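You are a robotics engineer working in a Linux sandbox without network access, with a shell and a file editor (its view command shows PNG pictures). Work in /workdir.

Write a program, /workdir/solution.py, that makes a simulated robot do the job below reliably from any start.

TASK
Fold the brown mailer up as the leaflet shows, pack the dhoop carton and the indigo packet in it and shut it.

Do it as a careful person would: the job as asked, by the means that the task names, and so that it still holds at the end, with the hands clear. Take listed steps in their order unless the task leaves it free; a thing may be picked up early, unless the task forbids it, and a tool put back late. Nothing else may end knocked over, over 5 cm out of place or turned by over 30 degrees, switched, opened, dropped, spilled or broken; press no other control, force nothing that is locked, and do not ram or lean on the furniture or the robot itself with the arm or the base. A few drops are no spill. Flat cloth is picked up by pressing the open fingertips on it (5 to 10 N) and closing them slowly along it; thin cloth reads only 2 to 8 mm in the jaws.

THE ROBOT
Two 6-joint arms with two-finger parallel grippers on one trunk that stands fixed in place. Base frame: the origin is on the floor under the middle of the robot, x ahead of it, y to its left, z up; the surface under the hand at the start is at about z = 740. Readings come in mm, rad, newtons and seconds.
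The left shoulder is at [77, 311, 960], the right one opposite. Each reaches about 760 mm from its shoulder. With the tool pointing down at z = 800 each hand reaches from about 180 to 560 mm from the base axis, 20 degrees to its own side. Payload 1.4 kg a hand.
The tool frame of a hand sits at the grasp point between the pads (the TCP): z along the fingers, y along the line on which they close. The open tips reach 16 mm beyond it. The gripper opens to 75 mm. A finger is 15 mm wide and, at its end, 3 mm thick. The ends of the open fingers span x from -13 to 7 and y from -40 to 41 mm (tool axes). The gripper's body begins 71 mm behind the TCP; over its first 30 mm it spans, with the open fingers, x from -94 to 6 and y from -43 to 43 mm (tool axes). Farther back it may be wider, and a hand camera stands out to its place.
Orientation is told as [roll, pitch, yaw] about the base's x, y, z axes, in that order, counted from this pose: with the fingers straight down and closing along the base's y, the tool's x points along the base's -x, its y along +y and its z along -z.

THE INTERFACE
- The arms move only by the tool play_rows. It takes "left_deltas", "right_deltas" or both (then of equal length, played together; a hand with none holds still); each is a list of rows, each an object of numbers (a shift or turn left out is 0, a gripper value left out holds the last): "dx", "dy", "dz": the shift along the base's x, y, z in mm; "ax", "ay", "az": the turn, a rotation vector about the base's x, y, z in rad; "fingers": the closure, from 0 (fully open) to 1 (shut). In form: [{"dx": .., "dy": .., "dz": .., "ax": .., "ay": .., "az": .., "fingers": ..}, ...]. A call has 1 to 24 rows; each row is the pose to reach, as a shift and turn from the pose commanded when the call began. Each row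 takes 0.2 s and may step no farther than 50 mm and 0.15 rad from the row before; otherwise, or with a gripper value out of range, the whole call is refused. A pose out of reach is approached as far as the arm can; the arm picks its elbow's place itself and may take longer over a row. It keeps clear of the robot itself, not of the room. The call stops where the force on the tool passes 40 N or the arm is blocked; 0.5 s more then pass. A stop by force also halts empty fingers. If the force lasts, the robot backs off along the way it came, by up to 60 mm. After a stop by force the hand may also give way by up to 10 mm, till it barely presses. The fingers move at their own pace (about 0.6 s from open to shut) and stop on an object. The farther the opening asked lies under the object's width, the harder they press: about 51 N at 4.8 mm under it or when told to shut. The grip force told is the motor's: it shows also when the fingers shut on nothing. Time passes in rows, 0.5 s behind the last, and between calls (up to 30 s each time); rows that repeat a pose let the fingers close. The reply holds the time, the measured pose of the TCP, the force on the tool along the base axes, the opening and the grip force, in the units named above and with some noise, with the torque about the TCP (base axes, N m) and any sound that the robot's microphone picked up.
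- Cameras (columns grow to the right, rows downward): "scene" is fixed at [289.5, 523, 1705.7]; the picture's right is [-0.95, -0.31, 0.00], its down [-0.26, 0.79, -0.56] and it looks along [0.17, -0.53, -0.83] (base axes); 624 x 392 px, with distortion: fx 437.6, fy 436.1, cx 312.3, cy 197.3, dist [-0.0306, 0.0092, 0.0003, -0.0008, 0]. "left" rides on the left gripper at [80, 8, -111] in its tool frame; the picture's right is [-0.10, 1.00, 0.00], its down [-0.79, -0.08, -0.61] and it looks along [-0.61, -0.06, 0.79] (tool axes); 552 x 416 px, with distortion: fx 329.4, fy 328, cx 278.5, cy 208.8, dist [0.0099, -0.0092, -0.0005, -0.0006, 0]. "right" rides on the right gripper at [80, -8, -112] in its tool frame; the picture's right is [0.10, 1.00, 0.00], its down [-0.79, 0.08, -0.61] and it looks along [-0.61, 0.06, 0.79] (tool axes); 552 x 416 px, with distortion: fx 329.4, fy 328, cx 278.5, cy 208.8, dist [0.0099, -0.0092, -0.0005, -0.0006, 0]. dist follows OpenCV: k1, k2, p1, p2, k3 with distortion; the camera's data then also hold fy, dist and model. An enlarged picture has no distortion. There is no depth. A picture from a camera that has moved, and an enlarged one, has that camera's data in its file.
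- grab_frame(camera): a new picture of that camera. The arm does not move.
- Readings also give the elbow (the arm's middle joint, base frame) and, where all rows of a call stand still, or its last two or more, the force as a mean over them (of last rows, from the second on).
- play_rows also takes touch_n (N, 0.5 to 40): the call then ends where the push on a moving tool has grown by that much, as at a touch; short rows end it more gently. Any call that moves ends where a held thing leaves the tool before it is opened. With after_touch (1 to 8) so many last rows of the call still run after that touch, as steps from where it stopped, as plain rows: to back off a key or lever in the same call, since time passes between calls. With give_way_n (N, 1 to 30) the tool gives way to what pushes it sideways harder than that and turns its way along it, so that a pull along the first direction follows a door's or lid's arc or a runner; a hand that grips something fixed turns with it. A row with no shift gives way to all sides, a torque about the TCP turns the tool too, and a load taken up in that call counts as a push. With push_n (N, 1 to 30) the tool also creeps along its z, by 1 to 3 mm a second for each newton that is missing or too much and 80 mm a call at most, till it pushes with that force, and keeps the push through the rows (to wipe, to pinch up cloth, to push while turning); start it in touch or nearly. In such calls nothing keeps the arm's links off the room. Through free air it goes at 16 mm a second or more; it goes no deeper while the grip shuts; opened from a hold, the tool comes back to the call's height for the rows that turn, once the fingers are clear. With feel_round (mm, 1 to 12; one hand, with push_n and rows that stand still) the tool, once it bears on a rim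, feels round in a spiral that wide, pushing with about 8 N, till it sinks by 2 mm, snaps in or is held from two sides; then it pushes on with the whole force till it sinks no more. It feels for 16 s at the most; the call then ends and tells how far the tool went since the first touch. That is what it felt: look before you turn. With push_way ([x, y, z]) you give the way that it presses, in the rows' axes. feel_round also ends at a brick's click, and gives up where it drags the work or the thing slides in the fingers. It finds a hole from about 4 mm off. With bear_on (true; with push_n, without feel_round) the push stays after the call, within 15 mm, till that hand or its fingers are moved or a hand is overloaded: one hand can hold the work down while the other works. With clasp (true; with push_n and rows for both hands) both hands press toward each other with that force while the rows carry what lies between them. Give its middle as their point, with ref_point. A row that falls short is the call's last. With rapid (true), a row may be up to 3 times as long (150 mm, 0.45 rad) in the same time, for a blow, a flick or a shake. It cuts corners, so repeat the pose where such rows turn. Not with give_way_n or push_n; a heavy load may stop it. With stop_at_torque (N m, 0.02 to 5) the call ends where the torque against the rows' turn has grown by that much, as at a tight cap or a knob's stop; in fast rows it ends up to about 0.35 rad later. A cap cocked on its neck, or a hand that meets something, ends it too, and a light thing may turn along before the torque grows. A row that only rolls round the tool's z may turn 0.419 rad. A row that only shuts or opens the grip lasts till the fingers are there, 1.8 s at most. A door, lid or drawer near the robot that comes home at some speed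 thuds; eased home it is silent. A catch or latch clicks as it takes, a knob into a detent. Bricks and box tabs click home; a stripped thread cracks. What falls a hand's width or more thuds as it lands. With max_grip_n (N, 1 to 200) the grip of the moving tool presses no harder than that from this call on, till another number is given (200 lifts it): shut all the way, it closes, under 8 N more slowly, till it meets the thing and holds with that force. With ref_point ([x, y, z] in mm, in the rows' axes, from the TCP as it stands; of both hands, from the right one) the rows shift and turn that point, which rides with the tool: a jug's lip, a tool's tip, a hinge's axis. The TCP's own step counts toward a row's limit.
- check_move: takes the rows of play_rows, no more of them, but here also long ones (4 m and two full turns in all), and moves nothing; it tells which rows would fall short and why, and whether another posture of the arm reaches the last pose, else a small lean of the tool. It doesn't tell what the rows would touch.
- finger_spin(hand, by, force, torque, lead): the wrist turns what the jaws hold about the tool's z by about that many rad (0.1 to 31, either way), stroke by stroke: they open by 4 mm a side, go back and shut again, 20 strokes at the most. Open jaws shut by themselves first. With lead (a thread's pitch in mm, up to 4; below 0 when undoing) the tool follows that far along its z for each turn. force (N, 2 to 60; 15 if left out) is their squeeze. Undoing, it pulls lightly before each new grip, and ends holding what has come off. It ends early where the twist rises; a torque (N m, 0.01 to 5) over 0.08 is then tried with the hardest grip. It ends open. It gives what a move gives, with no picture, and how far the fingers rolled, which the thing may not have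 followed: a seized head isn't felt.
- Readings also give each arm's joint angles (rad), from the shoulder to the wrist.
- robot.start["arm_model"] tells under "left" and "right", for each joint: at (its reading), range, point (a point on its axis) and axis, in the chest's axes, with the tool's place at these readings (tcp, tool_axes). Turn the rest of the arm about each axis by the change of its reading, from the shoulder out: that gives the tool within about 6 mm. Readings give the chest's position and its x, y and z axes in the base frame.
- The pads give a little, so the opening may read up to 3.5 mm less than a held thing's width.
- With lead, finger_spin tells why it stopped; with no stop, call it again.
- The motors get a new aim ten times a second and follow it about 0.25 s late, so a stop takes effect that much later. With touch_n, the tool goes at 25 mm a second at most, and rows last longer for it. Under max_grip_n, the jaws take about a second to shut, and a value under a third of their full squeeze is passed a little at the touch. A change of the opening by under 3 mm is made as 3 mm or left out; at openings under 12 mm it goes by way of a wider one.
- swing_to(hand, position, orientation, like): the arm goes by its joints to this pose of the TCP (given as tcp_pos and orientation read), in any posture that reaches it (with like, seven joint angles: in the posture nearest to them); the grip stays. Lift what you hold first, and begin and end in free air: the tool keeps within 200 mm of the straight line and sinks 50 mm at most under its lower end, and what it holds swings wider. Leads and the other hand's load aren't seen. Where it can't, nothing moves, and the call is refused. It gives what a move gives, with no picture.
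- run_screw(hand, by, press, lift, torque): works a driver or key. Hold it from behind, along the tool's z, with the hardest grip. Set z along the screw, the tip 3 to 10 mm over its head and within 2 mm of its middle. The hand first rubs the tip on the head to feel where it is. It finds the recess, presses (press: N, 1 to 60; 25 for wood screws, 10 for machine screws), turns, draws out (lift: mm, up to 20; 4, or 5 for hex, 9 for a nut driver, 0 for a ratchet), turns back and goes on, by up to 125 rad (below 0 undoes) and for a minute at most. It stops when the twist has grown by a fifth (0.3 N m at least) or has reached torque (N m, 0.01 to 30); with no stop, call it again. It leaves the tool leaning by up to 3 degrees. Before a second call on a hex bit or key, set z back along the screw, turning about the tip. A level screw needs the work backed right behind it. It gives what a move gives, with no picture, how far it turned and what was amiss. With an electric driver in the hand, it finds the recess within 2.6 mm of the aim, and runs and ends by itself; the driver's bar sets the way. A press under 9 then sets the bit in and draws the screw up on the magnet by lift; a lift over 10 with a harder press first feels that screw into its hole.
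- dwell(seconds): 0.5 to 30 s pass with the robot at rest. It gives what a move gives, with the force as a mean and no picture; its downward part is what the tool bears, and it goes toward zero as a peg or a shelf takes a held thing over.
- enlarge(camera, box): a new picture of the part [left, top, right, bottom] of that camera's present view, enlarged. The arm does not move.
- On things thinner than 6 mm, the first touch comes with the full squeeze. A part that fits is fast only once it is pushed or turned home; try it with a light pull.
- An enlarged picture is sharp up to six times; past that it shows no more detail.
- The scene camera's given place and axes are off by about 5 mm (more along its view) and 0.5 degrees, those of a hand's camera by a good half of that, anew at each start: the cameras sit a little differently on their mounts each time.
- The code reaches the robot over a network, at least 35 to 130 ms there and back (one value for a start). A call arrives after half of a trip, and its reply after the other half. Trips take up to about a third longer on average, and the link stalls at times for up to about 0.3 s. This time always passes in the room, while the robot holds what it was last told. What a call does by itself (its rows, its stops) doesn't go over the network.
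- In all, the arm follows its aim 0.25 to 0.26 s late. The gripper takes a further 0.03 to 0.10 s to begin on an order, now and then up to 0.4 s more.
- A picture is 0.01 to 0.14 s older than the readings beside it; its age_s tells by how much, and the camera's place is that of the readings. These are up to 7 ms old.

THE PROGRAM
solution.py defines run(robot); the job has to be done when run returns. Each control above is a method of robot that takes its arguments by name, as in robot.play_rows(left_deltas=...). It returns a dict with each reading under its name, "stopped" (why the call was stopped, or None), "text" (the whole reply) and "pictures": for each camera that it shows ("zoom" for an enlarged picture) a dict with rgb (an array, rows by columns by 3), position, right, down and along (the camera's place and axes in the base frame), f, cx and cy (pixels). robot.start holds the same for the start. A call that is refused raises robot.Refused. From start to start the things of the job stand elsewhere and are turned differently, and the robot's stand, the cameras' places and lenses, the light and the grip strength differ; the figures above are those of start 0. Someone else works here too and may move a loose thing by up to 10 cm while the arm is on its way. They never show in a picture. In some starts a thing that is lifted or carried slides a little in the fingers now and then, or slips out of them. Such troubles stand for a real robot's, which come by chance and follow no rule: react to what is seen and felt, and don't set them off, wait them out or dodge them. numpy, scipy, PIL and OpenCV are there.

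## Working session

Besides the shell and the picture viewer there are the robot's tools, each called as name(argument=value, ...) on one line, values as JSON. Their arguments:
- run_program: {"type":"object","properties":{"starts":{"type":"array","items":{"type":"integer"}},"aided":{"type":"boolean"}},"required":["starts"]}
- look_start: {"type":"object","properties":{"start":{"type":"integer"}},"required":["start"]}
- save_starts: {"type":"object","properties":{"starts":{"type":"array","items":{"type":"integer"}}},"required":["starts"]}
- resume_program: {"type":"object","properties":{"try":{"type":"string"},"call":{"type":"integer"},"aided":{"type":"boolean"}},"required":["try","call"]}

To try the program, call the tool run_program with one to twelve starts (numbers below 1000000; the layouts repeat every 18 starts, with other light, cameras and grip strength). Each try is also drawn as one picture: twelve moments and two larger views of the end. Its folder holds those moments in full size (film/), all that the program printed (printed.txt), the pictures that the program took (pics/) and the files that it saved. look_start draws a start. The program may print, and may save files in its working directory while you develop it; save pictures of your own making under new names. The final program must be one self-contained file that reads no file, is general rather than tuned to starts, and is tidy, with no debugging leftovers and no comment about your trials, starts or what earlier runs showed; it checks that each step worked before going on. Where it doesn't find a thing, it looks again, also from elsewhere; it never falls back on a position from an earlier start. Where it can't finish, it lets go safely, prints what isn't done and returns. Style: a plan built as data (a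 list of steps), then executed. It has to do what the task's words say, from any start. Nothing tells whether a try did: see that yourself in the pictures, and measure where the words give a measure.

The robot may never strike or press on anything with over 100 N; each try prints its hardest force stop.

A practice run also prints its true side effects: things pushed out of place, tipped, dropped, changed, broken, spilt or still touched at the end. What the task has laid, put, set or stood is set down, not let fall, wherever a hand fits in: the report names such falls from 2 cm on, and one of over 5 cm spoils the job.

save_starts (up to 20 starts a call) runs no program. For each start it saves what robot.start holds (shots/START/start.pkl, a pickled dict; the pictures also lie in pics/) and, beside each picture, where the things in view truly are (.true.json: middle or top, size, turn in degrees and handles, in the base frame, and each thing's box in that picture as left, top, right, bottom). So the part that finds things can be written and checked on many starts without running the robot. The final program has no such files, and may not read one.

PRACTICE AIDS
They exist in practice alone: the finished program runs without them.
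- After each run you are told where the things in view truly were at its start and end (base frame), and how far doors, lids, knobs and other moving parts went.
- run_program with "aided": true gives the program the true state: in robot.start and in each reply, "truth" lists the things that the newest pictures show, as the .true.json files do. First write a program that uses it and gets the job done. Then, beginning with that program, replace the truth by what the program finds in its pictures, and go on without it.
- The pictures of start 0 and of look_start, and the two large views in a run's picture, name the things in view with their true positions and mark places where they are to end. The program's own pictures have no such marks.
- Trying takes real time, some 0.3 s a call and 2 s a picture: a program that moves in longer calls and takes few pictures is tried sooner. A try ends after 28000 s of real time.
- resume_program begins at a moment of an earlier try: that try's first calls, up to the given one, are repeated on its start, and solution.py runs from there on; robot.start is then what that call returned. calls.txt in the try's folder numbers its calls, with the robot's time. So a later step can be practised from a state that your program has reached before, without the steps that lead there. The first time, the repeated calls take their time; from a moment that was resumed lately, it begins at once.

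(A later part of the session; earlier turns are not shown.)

```bash
cd /workdir && cat rl3; awk '/== fold the tuck flap/{p=1} p' runs/143_start181/log.txt | cut -c1-230 | head -120
```

```text
#!/bin/bash
# compact lid log: rl3 [from call] [to call] [run]
d=${3:-$(ls -d /workdir/runs/*|tail -1)}; sed -E 's/ (l|r)(t|i|o|fe|be)=[^ ]*//g; s/ F=[^ ]*//; s/ B=(89|90|91)( |$)/ /; s/ p-?0 r-?0//; s/ e \[[^]]*\]//g; s/ mv ([0-9]+) [a-z_\/]* / mv \1 /; s/, /,/g' $d/log.txt | awk -v a=${1:-0} -v b=${2:-9999} '/^ *spy/{if(p&&ok)print p; p=$0; sub(/^ *spy/,"",p); next} /^ *mv/{ok=($2>=a&&$2<=b); if(ok)print p, "|" substr($0,7); p=""; next} {if(ok||a==0){if(p)print p; print} p=""; if($1=="look"&&$2>b)exit}' | sed "s/  */ /g" | awk "/>>/{if(n++>3)next} {print}" | cut -c1-170 | head -${4:-45}
== fold the tuck flap call 353 t=705 real 1332
 look 356 fold_flap/raise_lid q0.90 n665 err[2.5 0.0 0.1] 396,-1,-0 y2.8 p-0 r-0 L=-39 lfe=90(-4) lbe=90 lo=90 lt=89(+3) li=91(-4) rfe=90(-3) ro=90 rt=89(-3) ri=91
 look 363 fold_flap/raise_lid q0.76 n207 err[1.1 7.2 0.0] 444,-4,0 y-1.7 p-0 r-0 F=89(+14) B=90 L=38 T=-0(-4) lfe=90(-4) lo=90(+8) lt=89 li=91(-8) rt=89 ri=91
 look 379 fold_flap q0.78 n200 err[1.5 5.4 -0.1] 445,-4,-0 y-1.8 p0 r-0 F=89(+6) B=91 L=38 T=47(+6) lfe=90(-4) lo=90(+8) lt=89 li=91(-8) rt=89 ri=91
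== fold the wings call 379 t=745 real 1430
   spy  443,-2,0 y-2.3 p0 r0 F=89 B=91 L=14 T=47 lfe=90 lo=90 lt=89 ro=90 rt=89 ri=91
    mv 381 fold_wings/crease_wings l [36, 66, 131] e [0, -4, 9] F [-2, -1, 1] w2.2 g53
   spy  443,-2,0 y-2.3 p-0 r0 F=89 B=91 L=14 T=47 lfe=90 lo=90 lt=89 li=91 rt=89 ri=91
    mv 383 crease_wings/come_beside_lid r [11, -241, 225] e [-1, 0, -2] F [-7, 2, -3] w74.9 g0
   spy  443,-2,-0 y-2.3 p-0 r0 F=89 B=91 L=14 T=47 lfe=90 lo=90 lt=89 li=91 ro=90 rt=89
    mv 385 crease_wings/come_beside_lid r [35, -192, 146] e [1, -1, -1] F [2, 0, -1] w59.8 g0
   spy  443,-2,-0 y-2.3 p-0 r0 B=91 L=14 T=47 lfe=90 lo=90 lt=89 li=91 rbe=90 ro=90 rt=89
    mv 387 crease_wings/sweep_wings r [83, -116, 138] e [0, 1, 4] F [5, -3, 0] w54.7 g0
   spy  446,2,0 y-1.8 p-0 r0 L=14 T=47 lo=90 lt=89 li=91 rfe=90 rbe=90 rw=135 ro=90 rt=89 ri=91
    mv 389 crease_wings/sweep_wings r [31, -62, 117] e [2, -6, -3] F [-2, -3, 0] w22.1 g0 l [38, 69, 132] e [2, 0, 4] F [-1, -1, 1] w2.2 g53
   spy  446,4,0 y-2.9 p0 r-0 L=13 T=47 lo=90 lt=89 li=91 rfe=90 rbe=90 rw=134 ro=90 rt=89 ri=91
    mv 391 fold_wings/crease_wings l [39, 69, 131] e [2, 0, 3] F [0, 1, 0] w36.2 g0
   spy  446,5,0 y-3.4 p0 r-0 B=91 L=12 T=47 lo=90 lt=89 rfe=90 rbe=90 rw=133 ro=90 rt=89 ri=91
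    mv 393 fold_wings/crease_wings l [31, 155, 150] e [-2, 0, -3] F [2, 0, -1] w36.2 g0
   spy  445,6,0 y-3.5 p0 r0 B=91 L=12 T=47 lw=2 lo=90 lt=89 rfe=90 rbe=90 rw=133 ro=90 rt=89 ri=91
    mv 395 crease_wings/sweep_wings l [81, 116, 136] e [-2, -1, 2] F [-1, -1, 1] w55.3 g0
   spy  426,11,-0 y9.9 p0 r-0 B=91 L=13 T=47 lw=6 lt=89 li=91 rfe=90 rbe=90 rw=125 ro=90 rt=89 ri=91
    mv 397 crease_wings/sweep_wings l [33, 61, 123] e [4, 4, 3] F [2, 1, 0] w21.4 g0 r [27, -56, 118] e [-1, 0, -2] F [0, 0, -2] w22.0 g0
   spy  424,12,-0 y9.9 p-0 r-0 B=91 L=13 T=47 lw=6 lt=89 li=91 rfe=90 rbe=90 rw=93 ro=90 rt=89 ri=91
    mv 399 fold_wings r [3, -56, 111] e [0, 0, -2] F [2, 0, -1] w75.1 g0
   spy  424,12,-0 y10.8 p0 r-0 F=90 B=91 L=12 T=47 lfe=90 lw=6 lo=90 lt=89 li=91 rbe=90 rw=93 rt=89
    mv 401 fold_wings r [13, -239, 228] e [0, 1, 1] F [-8, 2, -4] w59.9 g0
   spy  424,12,-0 y10.9 p-0 r-0 F=90 B=91 L=12 T=47 lfe=90 lw=6 lo=90 lt=89 rfe=90 rbe=90 rw=93 rt=89
    mv 403 fold_wings r [-28, -91, 194] e [1, 0, -1] F [9, 2, 2] w75.1 g0
 look 404 fold_wings q0.70 n274 err[1.8 -0.1 -0.1] 424,12,-0 y10.9 p-0 r-0 F=90(+13) B=91 L=12 T=47(+3) lfe=90(-4) lw=6(+144) lo=90(+4) lt=89(-6) li=91(-7) rfe=90(+7) rbe=90 rw=93 rt=89
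== shut the lid call 404 t=774 real 1519
 look 410 shut_lid/tuck_flap_in q0.52 n83 err[-9.2 5.0 10.0] 461,53,14 y52.9 p-0 r-9 F=90(+16) B=91(-11) L=84(-26) T=44(+56) lfe=90(-4) lw=-21(+176) lo=90(-3) lt=96(-14) li=85 rw=93 rt=89 ri=91
!! shut the lid: the tuck flap did not go in
 look 419 take_stock q0.72 n270 err[2.6 1.1 -0.1] 406,77,-0 y37.8 p0 r0 F=90(-8) B=91 L=51 T=44 lw=-6(+100) lo=90(-21) lt=95(-15) li=85(-3) rfe=90(+7) rw=93 ro=90(+8) rt=89 ri=91
   spy  406,77,-0 y37.8 p0 r0 F=90 B=91 L=51 T=44 lw=-6 lo=90 rfe=90 rw=93 ro=90 rt=89
    mv 421 fold_wings/retake_wings l [29, 96, 194] e [-2, -2, -1] F [0, 0, 0] w74.9 g0 r [-78, -45, 192] e [0, 0, -3] F [-3, -3, -1] w75.1 g0
 look 423 fold_wings/retake_wings q0.71 n311 err[2.7 0.9 0.0] 406,77,-0 y37.8 p0 r0 F=90(-4) B=91 L=51 T=44 lw=-6(+106) lo=90(-8) lt=95(-17) rfe=90(+7) rw=93 ro=90 rt=89 ri=91
   spy  406,77,-0 y37.8 p0 r0 F=90 B=91 L=51 T=44 lw=-6 lo=90 lt=95 rw=93 ro=90 rt=89 ri=91
    mv 425 retake_wings/come_beside_lid l [11, 241, 226] e [-1, 0, -1] F [3, 0, 1] w74.9 g0 r [5, -235, 220] e [0, 0, -1] F [10, 2, 2] w75.1 g0
  >> 426 come_beside_lid/play_once left hand out of reach, approached as far as the arm can: row 7 (row 7: the arm would meet the robot's body; short by 4.0 mm and 0.035 rad)
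  >> 427 come_beside_lid/play_once left hand out of reach, approached as far as the arm can: row 1 (row 1: the arm would meet the robot's body; short by 9.0 mm and 0.105 rad)
  >> 428 come_beside_lid/play_once left hand out of reach, approached as far as the arm can: row 1 (row 1: the arm would meet the robot's body; short by 6.0 mm and 0.087 rad)
  >> 429 come_beside_lid/play_once left hand out of reach, approached as far as the arm can: row 1 (row 1: the arm would meet the robot's body; short by 7.0 mm and 0.087 rad)
  >> 430 come_beside_lid/play_once left hand out of reach, approached as far as the arm can: row 1 (row 1: the arm would meet the robot's body; short by 7.0 mm and 0.087 rad)
  >> 431 come_beside_lid/play_once left hand out of reach, approached as far as the arm can: row 1 (row 1: the arm would meet the robot's body; short by 6.0 mm and 0.087 rad)
  >> 432 come_beside_lid/play_once left hand out of reach, approached as far as the arm can: row 1 (row 1: the arm would meet the robot's body; short by 6.0 mm and 0.087 rad)
  >> 433 come_beside_lid/play_once left hand out of reach, approached as far as the arm can: row 1 (row 1: the arm would meet the robot's body; short by 6.0 mm and 0.087 rad)
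  >> 434 come_beside_lid/play_once left hand out of reach, approached as far as the arm can: row 1 (row 1: the arm would meet the robot's body; short by 6.0 mm and 0.087 rad)
  >> 435 come_beside_lid/play_once left hand out of reach, approached as far as the arm can: row 1 (row 1: the arm would meet the robot's body; short by 6.0 mm and 0.087 rad)
  >> 436 come_beside_lid/play_once left hand out of reach, approached as far as the arm can: row 1 (row 1: the arm would meet the robot's body; short by 6.0 mm and 0.087 rad)
  >> 437 come_beside_lid/play_once left hand out of reach, approached as far as the arm can: row 1 (row 1: the arm would meet the robot's body; short by 6.0 mm and 0.087 rad)
  >> 438 come_beside_lid/play_once left hand out of reach, approached as far as the arm can: row 1 (row 1: the arm would meet the robot's body; short by 6.0 mm and 0.087 rad)
  >> 439 come_beside_lid/play_once left hand out of reach, approached as far as the arm can: row 1 (row 1: the arm would meet the robot's body; short by 6.0 mm and 0.087 rad)
  >> 440 come_beside_lid/play_once left hand out of reach, approached as far as the arm can: row 1 (row 1: the arm would meet the robot's body; short by 6.0 mm and 0.087 rad)
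  >> 441 come_beside_lid/play_once left hand out of reach, approached as far as the arm can: row 1 (row 1: the arm would meet the robot's body; short by 6.0 mm and 0.087 rad)
  >> 442 come_beside_lid/play_once left hand out of reach, approached as far as the arm can: row 1 (row 1: the arm would meet the robot's body; short by 6.0 mm and 0.087 rad)
  >> 443 come_beside_lid/play_once left hand out of reach, approached as far as the arm can: row 1 (row 1: the arm would meet the robot's body; short by 6.0 mm and 0.087 rad)
  >> 444 come_beside_lid/play_once left hand out of reach, approached as far as the arm can: row 1 (row 1: the arm would meet the robot's body; short by 7.0 mm and 0.087 rad)
  >> 445 come_beside_lid/play_once left hand out of reach, approached as far as the arm can: row 1 (row 1: the arm would meet the robot's body; short by 6.0 mm and 0.087 rad)
  >> 446 come_beside_lid/play_once left hand out of reach, approached as far as the arm can: row 1 (row 1: the arm would meet the robot's body; short by 6.0 mm and 0.087 rad)
  >> 447 come_beside_lid/play_once left hand out of reach, approached as far as the arm can: row 1 (row 1: the arm would meet the robot's body; short by 6.0 mm and 0.087 rad)
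  >> 448 come_beside_lid/play_once left hand out of reach, approached as far as the arm can: row 1 (row 1: the arm would meet the robot's body; short by 6.0 mm and 0.087 rad)
  >> 449 come_beside_lid/play_once left hand out of reach, approached as far as the arm can: row 1 (row 1: the arm would meet the robot's body; short by 6.0 mm and 0.087 rad)
  >> 450 come_beside_lid/play_once left hand out of reach, approached as far as the arm can: row 1 (row 1: the arm would meet the robot's body; short by 6.0 mm and 0.087 rad)
!! shut the lid: the hands do not get on
 look 458 take_stock q0.69 n308 err[1.9 0.0 0.0] 406,77,-0 y37.8 p0 r0 F=90(-4) B=91 L=51 T=44 lw=-6(+107) lo=90(-23) lt=95(-20) rw=93(-6) ro=90 rt=89 ri=91
   spy  406,77,-0 y37.8 p0 r0 F=90 B=91 L=51 T=44 lw=-6 lo=90 lt=95 rw=93 ro=90 rt=89 ri=91
    mv 460 fold_wings/retake_wings l [34, 98, 195] e [0, 2, 1] F [-1, 1, 0] w74.9 g0 r [-78, -46, 193] e [1, -1, -2] F [2, 0, 0] w75.1 g0
 look 462 fold_wings/retake_wings q0.66 n319 err[1.7 -0.0 0.0] 406,77,-0 y37.8 p0 r0 F=90(-4) B=91 L=51 T=44 lw=-6(+108) lo=90(-16) lt=95(-22) rw=93(-6) ro=90 rt=89 ri=91
   spy  406,77,-0 y37.8 p0 r0 F=90 B=91 L=51 T=44 lw=-6 lo=90 lt=95 rw=93 ro=90 rt=89 ri=91
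    mv 464 retake_wings/come_beside_lid l [14, 240, 227] e [2, 0, 0] F [2, 0, 3] w74.9 g0 r [6, -233, 220] e [0, 2, -1] F [-5, -1, -1] w75.1 g0
  >> 465 come_beside_lid/play_once right hand out of reach, approached as far as the arm can: row 3 (row 3: the arm can't take that pose from this posture; short by 7.0 mm and 0.122 rad)
  >> 466 come_beside_lid/play_once right hand out of reach, approached as far as the arm can: row 3 (row 3: the arm can't take that pose from this posture; short by 3.0 mm and 0.07 rad)
  >> 467 come_beside_lid/play_once left hand out of reach, approached as far as the arm can: row 5 (row 5: the arm would meet the robot's body; short by 5.0 mm and 0.07 rad)
  >> 468 come_beside_lid/play_once left hand out of reach, approached as far as the arm can: row 1 (row 1: the arm would meet the robot's body; short by 5.0 mm and 0.07 rad)
  >> 469 come_beside_lid/play_once left hand out of reach, approached as far as the arm can: row 1 (row 1: the arm would meet the robot's body; short by 5.0 mm and 0.07 rad)
  >> 470 come_beside_lid/play_once left hand out of reach, approached as far as the arm can: row 1 (row 1: the arm would meet the robot's body; short by 5.0 mm and 0.07 rad)
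  >> 471 come_beside_lid/play_once left hand out of reach, approached as far as the arm can: row 1 (row 1: the arm would meet the robot's body; short by 5.0 mm and 0.07 rad)
  >> 472 come_beside_lid/play_once left hand out of reach, approached as far as the arm can: row 1 (row 1: the arm would meet the robot's body; short by 5.0 mm and 0.07 rad)
  >> 473 come_beside_lid/play_once left hand out of reach, approached as far as the arm can: row 1 (row 1: the arm would meet the robot's body; short by 5.0 mm and 0.07 rad)
  >> 474 come_beside_lid/play_once left hand out of reach, approached as far as the arm can: row 1 (row 1: the arm would meet the robot's body; short by 5.0 mm and 0.07 rad)
  >> 475 come_beside_lid/play_once left hand out of reach, approached as far as the arm can: row 1 (row 1: the arm would meet the robot's body; short by 4.0 mm and 0.07 rad)
  >> 476 come_beside_lid/play_once left hand out of reach, approached as far as the arm can: row 1 (row 1: the arm would meet the robot's body; short by 5.0 mm and 0.07 rad)
  >> 477 come_beside_lid/play_once left hand out of reach, approached as far as the arm can: row 1 (row 1: the arm would meet the robot's body; short by 5.0 mm and 0.07 rad)
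  >> 478 come_beside_lid/play_once left hand out of reach, approached as far as the arm can: row 1 (row 1: the arm would meet the robot's body; short by 4.0 mm and 0.07 rad)
  >> 479 come_beside_lid/play_once left hand out of reach, approached as far as the arm can: row 1 (row 1: the arm would meet the robot's body; short by 5.0 mm and 0.07 rad)
  >> 480 come_beside_lid/play_once left hand out of reach, approached as far as the arm can: row 1 (row 1: the arm would meet the robot's body; short by 5.0 mm and 0.07 rad)
  >> 481 come_beside_lid/play_once left hand out of reach, approached as far as the arm can: row 1 (row 1: the arm would meet the robot's body; short by 4.0 mm and 0.07 rad)
  >> 482 come_beside_lid/play_once left hand out of reach, approached as far as the arm can: row 1 (row 1: the arm would meet the robot's body; short by 5.0 mm and 0.07 rad)
  >> 483 come_beside_lid/play_once left hand out of reach, approached as far as the arm can: row 1 (row 1: the arm would meet the robot's body; short by 5.0 mm and 0.07 rad)
  >> 484 come_beside_lid/play_once left hand out of reach, approached as far as the arm can: row 1 (row 1: the arm would meet the robot's body; short by 5.0 mm and 0.07 rad)
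  >> 485 come_beside_lid/play_once left hand out of reach, approached as far as the arm can: row 1 (row 1: the arm would meet the robot's body; short by 5.0 mm and 0.07 rad)
  >> 486 come_beside_lid/play_once left hand out of reach, approached as far as the arm can: row 1 (row 1: the arm would meet the robot's body; short by 4.0 mm and 0.07 rad)
  >> 487 come_beside_lid/play_once left hand out of reach, approached as far as the arm can: row 1 (row 1: the arm would meet the robot's body; short by 5.0 mm and 0.07 rad)
  >> 488 come_beside_lid/play_once left hand out of reach, approached as far as the arm can: row 1 (row 1: the arm would meet the robot's body; short by 4.0 mm and 0.07 rad)
  >> 489 come_beside_lid/play_once left hand out of reach, approached as far as the arm can: row 1 (row 1: the arm would meet the robot's body; short by 4.0 mm and 0.07 rad)
!! shut the lid: the hands do not get on
 look 498 take_stock q0.71 n306 err[1.8 0.9 0.1] 406,77,-0 y37.8 p0 r0 F=90 B=91 L=51 T=44 lw=-6(+100) lo=90 lt=95(-19) rw=93(-8) ro=90 rt=89 ri=91
   spy  406,77,-0 y37.8 p0 r0 F=90 B=91 L=51 T=44 lw=-6 lo=90 lt=95 rw=93 ro=90 rt=89 ri=91
    mv 500 fold_wings/retake_wings l [32, 97, 196] e [0, 0, 1] F [-1, 0, 0] w74.9 g0 r [-78, -45, 192] e [0, 0, -3] F [1, 0, 0] w75.1 g0
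 look 502 fold_wings/retake_wings q0.70 n342 err[1.5 0.7 0.1] 406,77,-0 y37.8 p0 r0 F=90(-4) B=91 L=51 T=44 lw=-6(+98) lo=90 lt=95(-17) rw=93(-9) ro=90 rt=89 ri=91
   spy  406,77,-0 y37.8 p0 r0 F=90 B=91 L=51 T=44 lw=-6 lo=90 lt=95 rw=93 ro=90 rt=89 ri=91
    mv 504 retake_wings/come_beside_lid l [11, 240, 228] e [0, -1, 1] F [2, 0, 1] w74.9 g0 r [6, -236, 221] e [1, 0, 1] F [-6, -1, -1] w75.1 g0
  >> 505 come_beside_lid/play_once left hand out of reach, approached as far as the arm can: row 8 (row 8: the arm would meet the robot's body; short by 7.0 mm and 0.105 rad)
  >> 506 come_beside_lid/play_once left hand out of reach, approached as far as the arm can: row 1 (row 1: the arm would meet the robot's body; short by 5.0 mm and 0.07 rad)
  >> 507 come_beside_lid/play_once left hand out of reach, approached as far as the arm can: row 1 (row 1: the arm would meet the robot's body; short by 5.0 mm and 0.07 rad)
  >> 508 come_beside_lid/play_once left hand out of reach, approached as far as the arm can: row 1 (row 1: the arm would meet the robot's body; short by 5.0 mm and 0.07 rad)
  >> 509 come_beside_lid/play_once left hand out of reach, approached as far as the arm can: row 1 (row 1: the arm would meet the robot's body; short by 5.0 mm and 0.07 rad)
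  >> 510 come_beside_lid/play_once left hand out of reach, approached as far as the arm can: row 1 (row 1: the arm would meet the robot's body; short by 4.0 mm and 0.07 rad)
  >> 511 come_beside_lid/play_once left hand out of reach, approached as far as the arm can: row 1 (row 1: the arm would meet the robot's body; short by 5.0 mm and 0.07 rad)
  >> 512 come_beside_lid/play_once left hand out of reach, approached as far as the arm can: row 1 (row 1: the arm would meet the robot's body; short by 5.0 mm and 0.07 rad)
  >> 513 come_beside_lid/play_once left hand out of reach, approached as far as the arm can: row 1 (row 1: the arm would meet the robot's body; short by 4.0 mm and 0.07 rad)
  >> 514 come_beside_lid/play_once left hand out of reach, approached as far as the arm can: row 1 (row 1: the arm would meet the robot's body; short by 5.0 mm and 0.07 rad)
  >> 515 come_beside_lid/play_once left hand out of reach, approached as far as the arm can: row 1 (row 1: the arm would meet the robot's body; short by 5.0 mm and 0.07 rad)
  >> 516 come_beside_lid/play_once left hand out of reach, approached as far as the arm can: row 1 (row 1: the arm would meet the robot's body; short by 4.0 mm and 0.07 rad)
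  >> 517 come_beside_lid/play_once left hand out of reach, approached as far as the arm can: row 1 (row 1: the arm would meet the robot's body; short by 5.0 mm and 0.07 rad)
  >> 518 come_beside_lid/play_once left hand out of reach, approached as far as the arm can: row 1 (row 1: the arm would meet the robot's body; short by 4.0 mm and 0.07 rad)
  >> 519 come_beside_lid/play_once left hand out of reach, approached as far as the arm can: row 1 (row 1: the arm would meet the robot's body; short by 4.0 mm and 0.07 rad)
  >> 520 come_beside_lid/play_once left hand out of reach, approached as far as the arm can: row 1 (row 1: the arm would meet the robot's body; short by 5.0 mm and 0.07 rad)
  >> 521 come_beside_lid/play_once left hand out of reach, approached as far as the arm can: row 1 (row 1: the arm would meet the robot's body; short by 4.0 mm and 0.07 rad)
```

```bash
cd /workdir && for s in 174 175 176 177 178 179 180 181 182 183 184 185; do echo "-- $s"; awk '/== fold the wings/{p=1} /== shut the lid/{p=0} p' runs/143_start$s/log.txt | sed -E 's/ (l|r)(t|i|o|fe|be)=[^ ]*//g; s/ F=[^ ]*//; s/ B=(89|90|91)( |$)/ /; s/ p-?0 r-?0//' | grep -A1 "spy" | grep -B1 "sweep_wings" | grep -v "^--" | tail -6 | awk '/spy/{printf "%s ", $0; next} {sub(/.*sweep_wings/,""); print " |" $0}' | sed 's/  */ /g; s/ e \[[^]]*\]//g; s/, /,/g' | cut -c1-150; done; cat src/b_arms.py | sed -n 1,260p
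```

```text
-- 174
 spy 437,-7,0 y-0.4 L=13 T=53 rw=145 | r [32,-59,116] F [0,-1,0] w22.1 g1 l [37,68,130] F [1,1,1] w2.4 g54
 spy 437,-7,-0 y-1.2 L=12 T=53 rw=142 | l [85,116,138] F [-1,-1,0] w55.4 g0
 spy 438,-6,-0 y-1.6 L=13 T=53 lw=141 rw=144 | l [33,59,120] F [-1,0,-3] w20.4 g2 r [31,-58,116] F [1,-2,-1] w22.1 g0
-- 175
 spy 442,-3,-0 y-1.2 L=14 T=51 rw=137 | r [31,-60,118] F [2,-2,0] w22.4 g1 l [38,70,131] F [-1,0,1] w2.3 g52
 spy 442,-0,0 y-2.3 L=13 T=51 rw=135 | l [82,118,137] F [-2,2,2] w55.4 g0
 spy 441,2,-0 y-3.4 L=12 T=51 lw=145 rw=134 | l [34,61,119] F [2,0,0] w21.8 g1 r [29,-58,116] F [7,0,0] w22.4 g0
-- 176
 spy 442,6,0 y-1.1 L=13 T=49 rw=135 | r [30,-59,118] F [1,-2,0] w22.3 g0 l [37,69,129] F [-2,1,0] w2.3 g51
 spy 441,11,-0 y-2.2 L=10 T=49 rw=130 | l [83,119,137] F [-1,0,0] w55.3 g0
 spy 442,12,-0 y-2.7 L=12 T=49 lw=151 rw=128 | l [33,58,119] F [2,1,0] w21.6 g0 r [29,-58,116] F [0,0,-1] w21.9 g0
-- 177
 spy 444,-2,-0 y-1.6 L=13 T=51 rw=133 | r [32,-62,119] F [2,-2,0] w22.3 g1 l [38,70,131] F [-1,0,1] w2.3 g57
 spy 444,1,0 y-2.8 L=12 T=51 rw=131 | l [83,118,135] F [-2,-1,-1] w55.2 g0
 spy 443,2,-0 y-3.0 L=12 T=51 lw=144 rw=133 | l [33,61,119] F [2,1,0] w22.1 g1 r [31,-59,116] F [1,-1,-1] w22.1 g1
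-- 178
 spy 441,-2,0 y-0.1 L=13 T=49 rw=141 | r [31,-60,118] F [2,-1,1] w22.0 g1 l [37,69,131] F [0,0,0] w2.4 g60
 spy 441,-1,0 y-1.1 L=12 T=49 rw=139 | l [79,116,135] F [-1,-1,0] w55.2 g0
 spy 441,1,-0 y-0.6 L=12 T=49 lw=144 rw=139 | l [32,59,119] F [2,1,-1] w22.0 g1 r [32,-58,117] F [0,0,0] w21.6 g0
-- 179
 spy 445,-4,0 y-1.2 L=14 T=51 rw=141 | r [31,-59,120] F [0,-1,-1] w22.2 g1 l [37,69,132] F [-1,0,1] w2.4 g51
 spy 444,-1,-0 y-2.2 L=12 T=51 rw=140 | l [80,118,139] F [-4,-1,0] w55.2 g0
 spy 443,-1,-0 y-2.2 L=13 T=51 lw=148 rw=140 | l [32,59,121] F [1,-1,-3] w20.1 g1 r [30,-57,119] F [1,0,-1] w21.9 g0
-- 180
 spy 445,-4,0 y-0.6 L=14 T=53 rw=139 | r [33,-61,118] F [1,-2,2] w22.0 g1 l [39,70,130] F [-1,0,1] w2.3 g52
 spy 445,-1,-0 y-2.2 L=12 T=53 rw=137 | l [85,119,135] F [-7,-2,1] w55.4 g0
 spy 444,-3,-0 y-2.8 L=12 T=53 lw=137 rw=140 | l [35,63,118] F [2,2,-1] w22.0 g1 r [31,-59,117] F [1,-1,0] w21.8 g0
-- 181
 spy 446,2,0 y-1.8 L=14 T=47 rw=135 | r [31,-62,117] F [-2,-3,0] w22.1 g0 l [38,69,132] F [-1,-1,1] w2.2 g53
 spy 445,6,0 y-3.5 L=12 T=47 lw=2 rw=133 | l [81,116,136] F [-1,-1,1] w55.3 g0
 spy 426,11,-0 y9.9 L=13 T=47 lw=6 rw=125 | l [33,61,123] F [2,1,0] w21.4 g0 r [27,-56,118] F [0,0,-2] w22.0 g0
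-- 182
 spy 451,0,0 y-1.2 L=14 T=52 rw=139 | r [32,-60,119] F [0,0,-1] w22.0 g2 l [39,68,132] F [-1,-1,1] w2.3 g58
 spy 451,3,-0 y-2.3 L=12 T=52 rw=136 | l [85,117,137] F [-2,0,0] w55.1 g0
 spy 450,5,-0 y-2.7 L=13 T=52 lw=148 rw=136 | l [33,59,120] F [4,3,2] w20.3 g2 r [29,-58,117] F [2,-1,-1] w22.3 g0
-- 183
 spy 436,-6,0 y-0.0 L=13 T=54 rw=142 | r [30,-59,118] F [1,-1,-1] w22.2 g0 l [38,69,131] F [-3,-1,2] w2.2 g57
 spy 436,-4,-0 y-1.1 L=12 T=54 rw=139 | l [83,117,137] F [-2,0,1] w55.4 g0
 spy 439,-4,-0 y-1.7 L=12 T=54 lw=140 rw=141 | l [36,61,121] F [4,2,1] w21.8 g1 r [32,-58,117] F [2,0,0] w21.8 g0
-- 184
 spy 442,-4,-0 y-1.0 L=13 T=51 rw=140 | r [30,-59,117] F [1,-2,1] w22.4 g1 l [36,67,133] F [5,2,1] w2.4 g50
 spy 442,-4,-0 y-1.6 L=13 T=51 rw=139 | l [83,116,138] F [-3,-1,1] w55.4 g0
 spy 441,-2,-0 y-2.9 L=12 T=51 lw=141 rw=140 | l [33,60,120] F [1,2,0] w21.6 g1 r [29,-58,115] F [1,0,-1] w21.9 g0
-- 185
 spy 444,1,0 y-1.2 L=13 T=54 rw=135 | r [30,-61,118] F [1,-2,0] w21.8 g1 l [37,69,130] F [-2,0,0] w2.2 g58
 spy 444,2,-0 y-2.1 L=12 T=54 rw=133 | l [82,119,137] F [-2,0,1] w55.0 g0
 spy 444,3,-0 y-2.3 L=13 T=54 lw=143 rw=133 | l [33,60,120] F [2,2,0] w22.4 g1 r [30,-60,117] F [2,-1,0] w22.1 g1
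# ---------------------------------------------------------------------------------------------------
# The arms
# ---------------------------------------------------------------------------------------------------

DOWN = np.diag([-1.0, 1.0, -1.0])
WIDEST = 75.0
TIP = 16.0
LINK_RADIUS = 36.0
CAMERA, GAZE = vec(80, 0, -111), vec(-0.44, 0, 0.9)      # in the tool frame
JOINTS = [0, 1, 3, 4, 5, 6]
JOINT_STIFFNESS = vec(70, 80, 80, 11, 9, 5)          # N m per rad
SHELF_FRONT, SHELF_TOP = 164.0, 862.0                # the plate that the shoulders stand on
SHOULDER_RADIUS = 68.0
FINGER_SECTIONS = [(TIP, -6, 2), (0, -21, 6), (-20, -39, 14), (-40, -60, 25), (-56, -94, 30)]  # z, least x, depth


def hand_turn(side, lean=0, ahead=0, spin=0):
    """Fingers down, then spun, leant to the hand's own side, and pointed ahead."""
    sign = SIDES[side]
    return about(Y, -ahead) @ about(X, -sign * lean) @ about(Z, sign * spin) @ DOWN


def pointing(along, across):
    """The tool's turn with its z along one direction and its x toward another."""
    z = vec(*along) / np.linalg.norm(along)
    x = vec(*across) - z * (z @ across)
    x /= np.linalg.norm(x)
    return np.column_stack([x, np.cross(z, x), z])


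def lookout(side, target, distance=340, lean=30, ahead=-10, spin=0):
    """The aim from which a hand's camera sees `target` well clear of the open fingers."""
    return Aim(target, hand_turn(side, lean, ahead, spin), WIDEST, contact=CAMERA + distance * GAZE)


def hand_parts(opening):
    """Corner points of the fingers' pieces, the palm, the motor and the camera, in the tool frame."""
    gap = opening / 2
    sections = [corners((x, 6), (gap, gap + depth), (z,)) for z, x, depth in FINGER_SECTIONS]
    fingers = [np.vstack(pair) * (1, sign, 1) for pair in zip(sections, sections[1:]) for sign in (1, -1)]
    return fingers + [corners((-94, 6), (-45, 45), (-88, -58)), corners((-94, 6), (-gap - 30, gap + 30), (-68, -56)),
                      corners((-76, -13), (-31, 31), (-200, -88)), corners((-13, 93), (-20, 20), (-130, -106))]


@dataclass
class Aim:
    """A hand's goal: its `contact` point (tool frame) at `point`, pushing there with `force`."""
    point: np.ndarray
    turn: np.ndarray
    opening: float = None
    force: tuple = (0, 0, 0)
    contact: tuple = (0, 0, 0)

    @property
    def pose(self):
        return pose(self.turn, self.point - self.turn @ self.contact)

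    def shifted(self, shift):
        return replace(self, point=self.point + shift)

    def backed(self, distance):
        return self.shifted(-distance * self.turn[:, 2])

    def pushing(self, force, at):
        """The same pose, with a force that acts at the point `at`."""
        return replace(self, point=at, force=force, contact=apply(np.linalg.inv(self.pose), at))


class Arm:
    """Kinematics of one arm. A posture is the true joint angles: the readings plus `offsets`."""

    def __init__(self, side, start):
        model = start['arm_model'][side]
        chest = pose(np.array(start['chest axes']).T, start['chest position'])
        self.home = np.array(model['at'])[JOINTS]
        self.low, self.high = np.array(model['range'])[JOINTS].T
        self.points = apply(chest, model['point'])[JOINTS]
        self.axes = np.array(model['axis'])[JOINTS] @ chest[:3, :3].T
        self.axes /= np.linalg.norm(self.axes, axis=1, keepdims=True)
        self.tool = chest @ pose(Rotation.from_matrix(np.array(model['tool_axes']).T).as_matrix(), model['tcp'])
        self.offsets, self.base = np.zeros(6), np.eye(4)

    @cached_property
    def usual(self):
        return self.posture_for(Aim(vec(400, self.points[0, 1], TABLE + 190), DOWN))[0]

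    def calibrated(self, offsets, miss):
        """The arm with errors in its joints' readings. In its usual posture they turn the hand,
        but displace it only by the small `miss`."""
        arm = copy(self)
        drift = difference(self.forward(self.usual + offsets), self.forward(self.usual))[:3]
        arm.offsets, arm.base = offsets, pose(point=miss - drift)
        arm.low, arm.high = self.low + offsets.clip(min=0), self.high + offsets.clip(max=0)
        return arm

    def chain(self, posture):
        """The tool's pose, and a point and the direction of each joint's axis."""
        moved, points, axes = self.base, [], []
        for point, axis, angle in zip(self.points, self.axes, posture - self.home):
            points.append(apply(moved, point))
            axes.append(moved[:3, :3] @ axis)
            moved = moved @ swing(rotation(axis * angle), point)
        return moved @ self.tool, np.array(points), np.array(axes)

    def forward(self, posture):
        return self.chain(posture)[0]

    def jacobian(self, posture, point):
        _, points, axes = self.chain(posture)
        return np.vstack([np.cross(axes, point - points).T, axes.T])

    def inverse(self, target, posture, overrun=0):
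        """The posture nearest to `target` that is found from a given one, and what it misses by.
        Where a joint is at its end, the tool's turn gives way more than its place."""
        weights, low, high = vec(1, 1, 1, 100, 100, 100), self.low - overrun, self.high + overrun
        for _ in range(60):
            reached = self.forward(posture)
            error = difference(target, reached) * weights
            slope = self.jacobian(posture, reached[:3, 3]) * weights[:, None]
            slope *= np.where(error @ slope > 0, posture < high, posture > low)
            step = np.linalg.solve(slope.T @ slope + 25 * np.eye(6), slope.T @ error)
            if np.abs(step).max() < 5e-5:
                break
            posture = np.clip(posture + step * min(1, 0.4 / np.abs(step).max()), low, high)
        return posture, np.linalg.norm(error)

    def posture_read(self, tool, joints):
        """The posture in which the tool's pose and the joints read as given."""
        return self.inverse(self.base @ tool, joints, overrun=0.3)[0] + self.offsets

    def posture_for(self, aim):
        x, y, _ = aim.pose[:3, 3] - self.points[0]
        for roll in (0, -1.5, 1.5):
            posture, miss = self.inverse(aim.pose, vec(np.arctan2(y, x), 0.5, 1.5, 1, 1.57, roll))
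            if miss < 1:
                break
        return posture, miss

    def forearm(self, posture):
        """Points along the middle of the links from the elbow to the wrist."""
        tool, joints, _ = self.chain(posture)
        wrist = apply(tool, (-45, 0, -166))
        return np.array([joints[2], joints[3], wrist + 1.5 * (joints[4] - wrist), wrist])

    def room(self, aim):
        """How easily an aim is taken: the least of its margins to the joints' ends, the shelf and the shoulder."""
        posture, miss = self.posture_for(aim)
        if miss > 1:
            return -miss - 30
        hand = apply(aim.pose, np.vstack(hand_parts(WIDEST)))
        x, _, z = np.vstack([hand, self.forearm(posture) - LINK_RADIUS]).T
        return min(np.degrees(np.minimum(posture - self.low, self.high - posture)).min(),
                   np.maximum(x - SHELF_FRONT, z - SHELF_TOP).min() / 2,
                   (np.linalg.norm((hand - self.points[0])[:, :2], axis=1).min() - SHOULDER_RADIUS) / 2)

    def easiest(self, choices, aims):
        """The first choice whose aims are all easy to take, or else the least hard one."""
        rooms = []
        for choice in choices:
            rooms.append(min(map(self.room, aims(choice))))
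            if rooms[-1] > 7:
                break
        return choices[np.argmax(rooms)]

    def command(self, posture, aim):
        """The pose to ask for: the soft joints must be aimed beyond the posture to give the force."""
        torques = self.jacobian(posture, aim.point)[:3].T @ aim.force / 1000
        return np.linalg.inv(self.base) @ self.forward(posture + torques / JOINT_STIFFNESS - self.offsets)


class Hands:
    """Plays aims on the robot and keeps its last readings."""

    def __init__(self, robot):
        self.robot = robot
        self.arms = {side: Arm(side, robot.start) for side in SIDES}
        self.readings = robot.start
        self.commanded = {side: arm.tool for side, arm in self.arms.items()}
        self.unsure = set()
        self.clicks = 0

    def read_pose(self, side):
        turn = Rotation.from_euler('xyz', self.readings[f'{side}_orientation']).as_matrix() @ DOWN
        return pose(turn, self.readings[f'{side}_tcp_pos'])

    def joints(self, side):
        return np.array(self.readings[f'{side}_joint angles'])[JOINTS]

    def posture(self, side):
        return self.arms[side].posture_read(self.read_pose(side), self.joints(side))

    def tool(self, side):
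        """Where the tool truly is."""
        return self.arms[side].forward(self.posture(side))

    def here(self, side, opening=None):
        tool = self.tool(side)
        return Aim(tool[:3, 3], tool[:3, :3], opening)

    def opening(self, side):
        return self.readings[f'{side}_width']

    def force(self, side):
        return np.linalg.norm(self.readings[f'{side}_ft_force'])

    def parts(self, side):
        """Corner points of the pieces of a hand and of its forearm, in the base frame."""
        tool = self.tool(side)
        ends = self.arms[side].forearm(self.posture(side))[:, None] + LINK_RADIUS * corners(*[(-1, 1)] * 3)
        return ([apply(tool, part) for part in hand_parts(self.opening(side))]
                + [np.vstack(pair) for pair in zip(ends, ends[1:])])

    def wait(self, seconds):
        self.take(self.robot.dwell(seconds=seconds))

    def take(self, reply):
        self.readings = reply
        self.clicks += sum(line.count('click') for line in reply['text'].splitlines() if line.startswith('heard'))
        return reply

    def set_jaws(self, sides, opening, grip=200, rest=1):
        """The jerk of the jaws on the card can count as a knock, which takes the push off both hands.
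        It is then put on again, once."""
        poses = dict(self.commanded)
        work_jaws = partial(self.play, {side: [(poses[side], opening)] for side in sides}, 45, rest, max_grip_n=grip)
        try:
            work_jaws()
        except Trouble:
            self.play({side: [(poses[side], None)] for side in SIDES}, 4, 2)
            work_jaws()

    def release(self, side, opening):
        """Takes the push off a hand, so that it doesn't jump, and opens it."""
        self.move({side: [self.here(side)]}, step=10)
        self.set_jaws([side], opening, rest=2)

    def pinch(self, sides, least=1.0, most=4.5, grip=200):
        """Shuts the jaws and makes sure that something of the right thickness is between them."""
        self.set_jaws(sides, 0, grip, rest=1 if grip > 50 else 8)
        self.check_grip(sides, least, most)

    def pinch_lightly(self, side):
        """Thin card is first met with the full squeeze, which doesn't always ease off again."""
        for _ in range(5):
            self.set_jaws([side], 0, grip=4, rest=14)
            self.check_grip([side])
            if self.readings[f'{side}_grip_force'] < 10:
                break
            self.set_jaws([side], 14, rest=2)

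    def check_grip(self, sides, least=1.0, most=4.5):
        for side in sides:
            if not least < self.opening(side) < most:
                raise Trouble(f'the {side} hand holds {self.opening(side)} mm')

    def move(self, paths, step=40, rest=1, **options):
        """Takes each hand straight from aim to aim, `step` mm a row, and rests at the last."""
        stations = {}
        for side, aims in paths.items():
            arm, posture = self.arms[side], self.posture(side)
```

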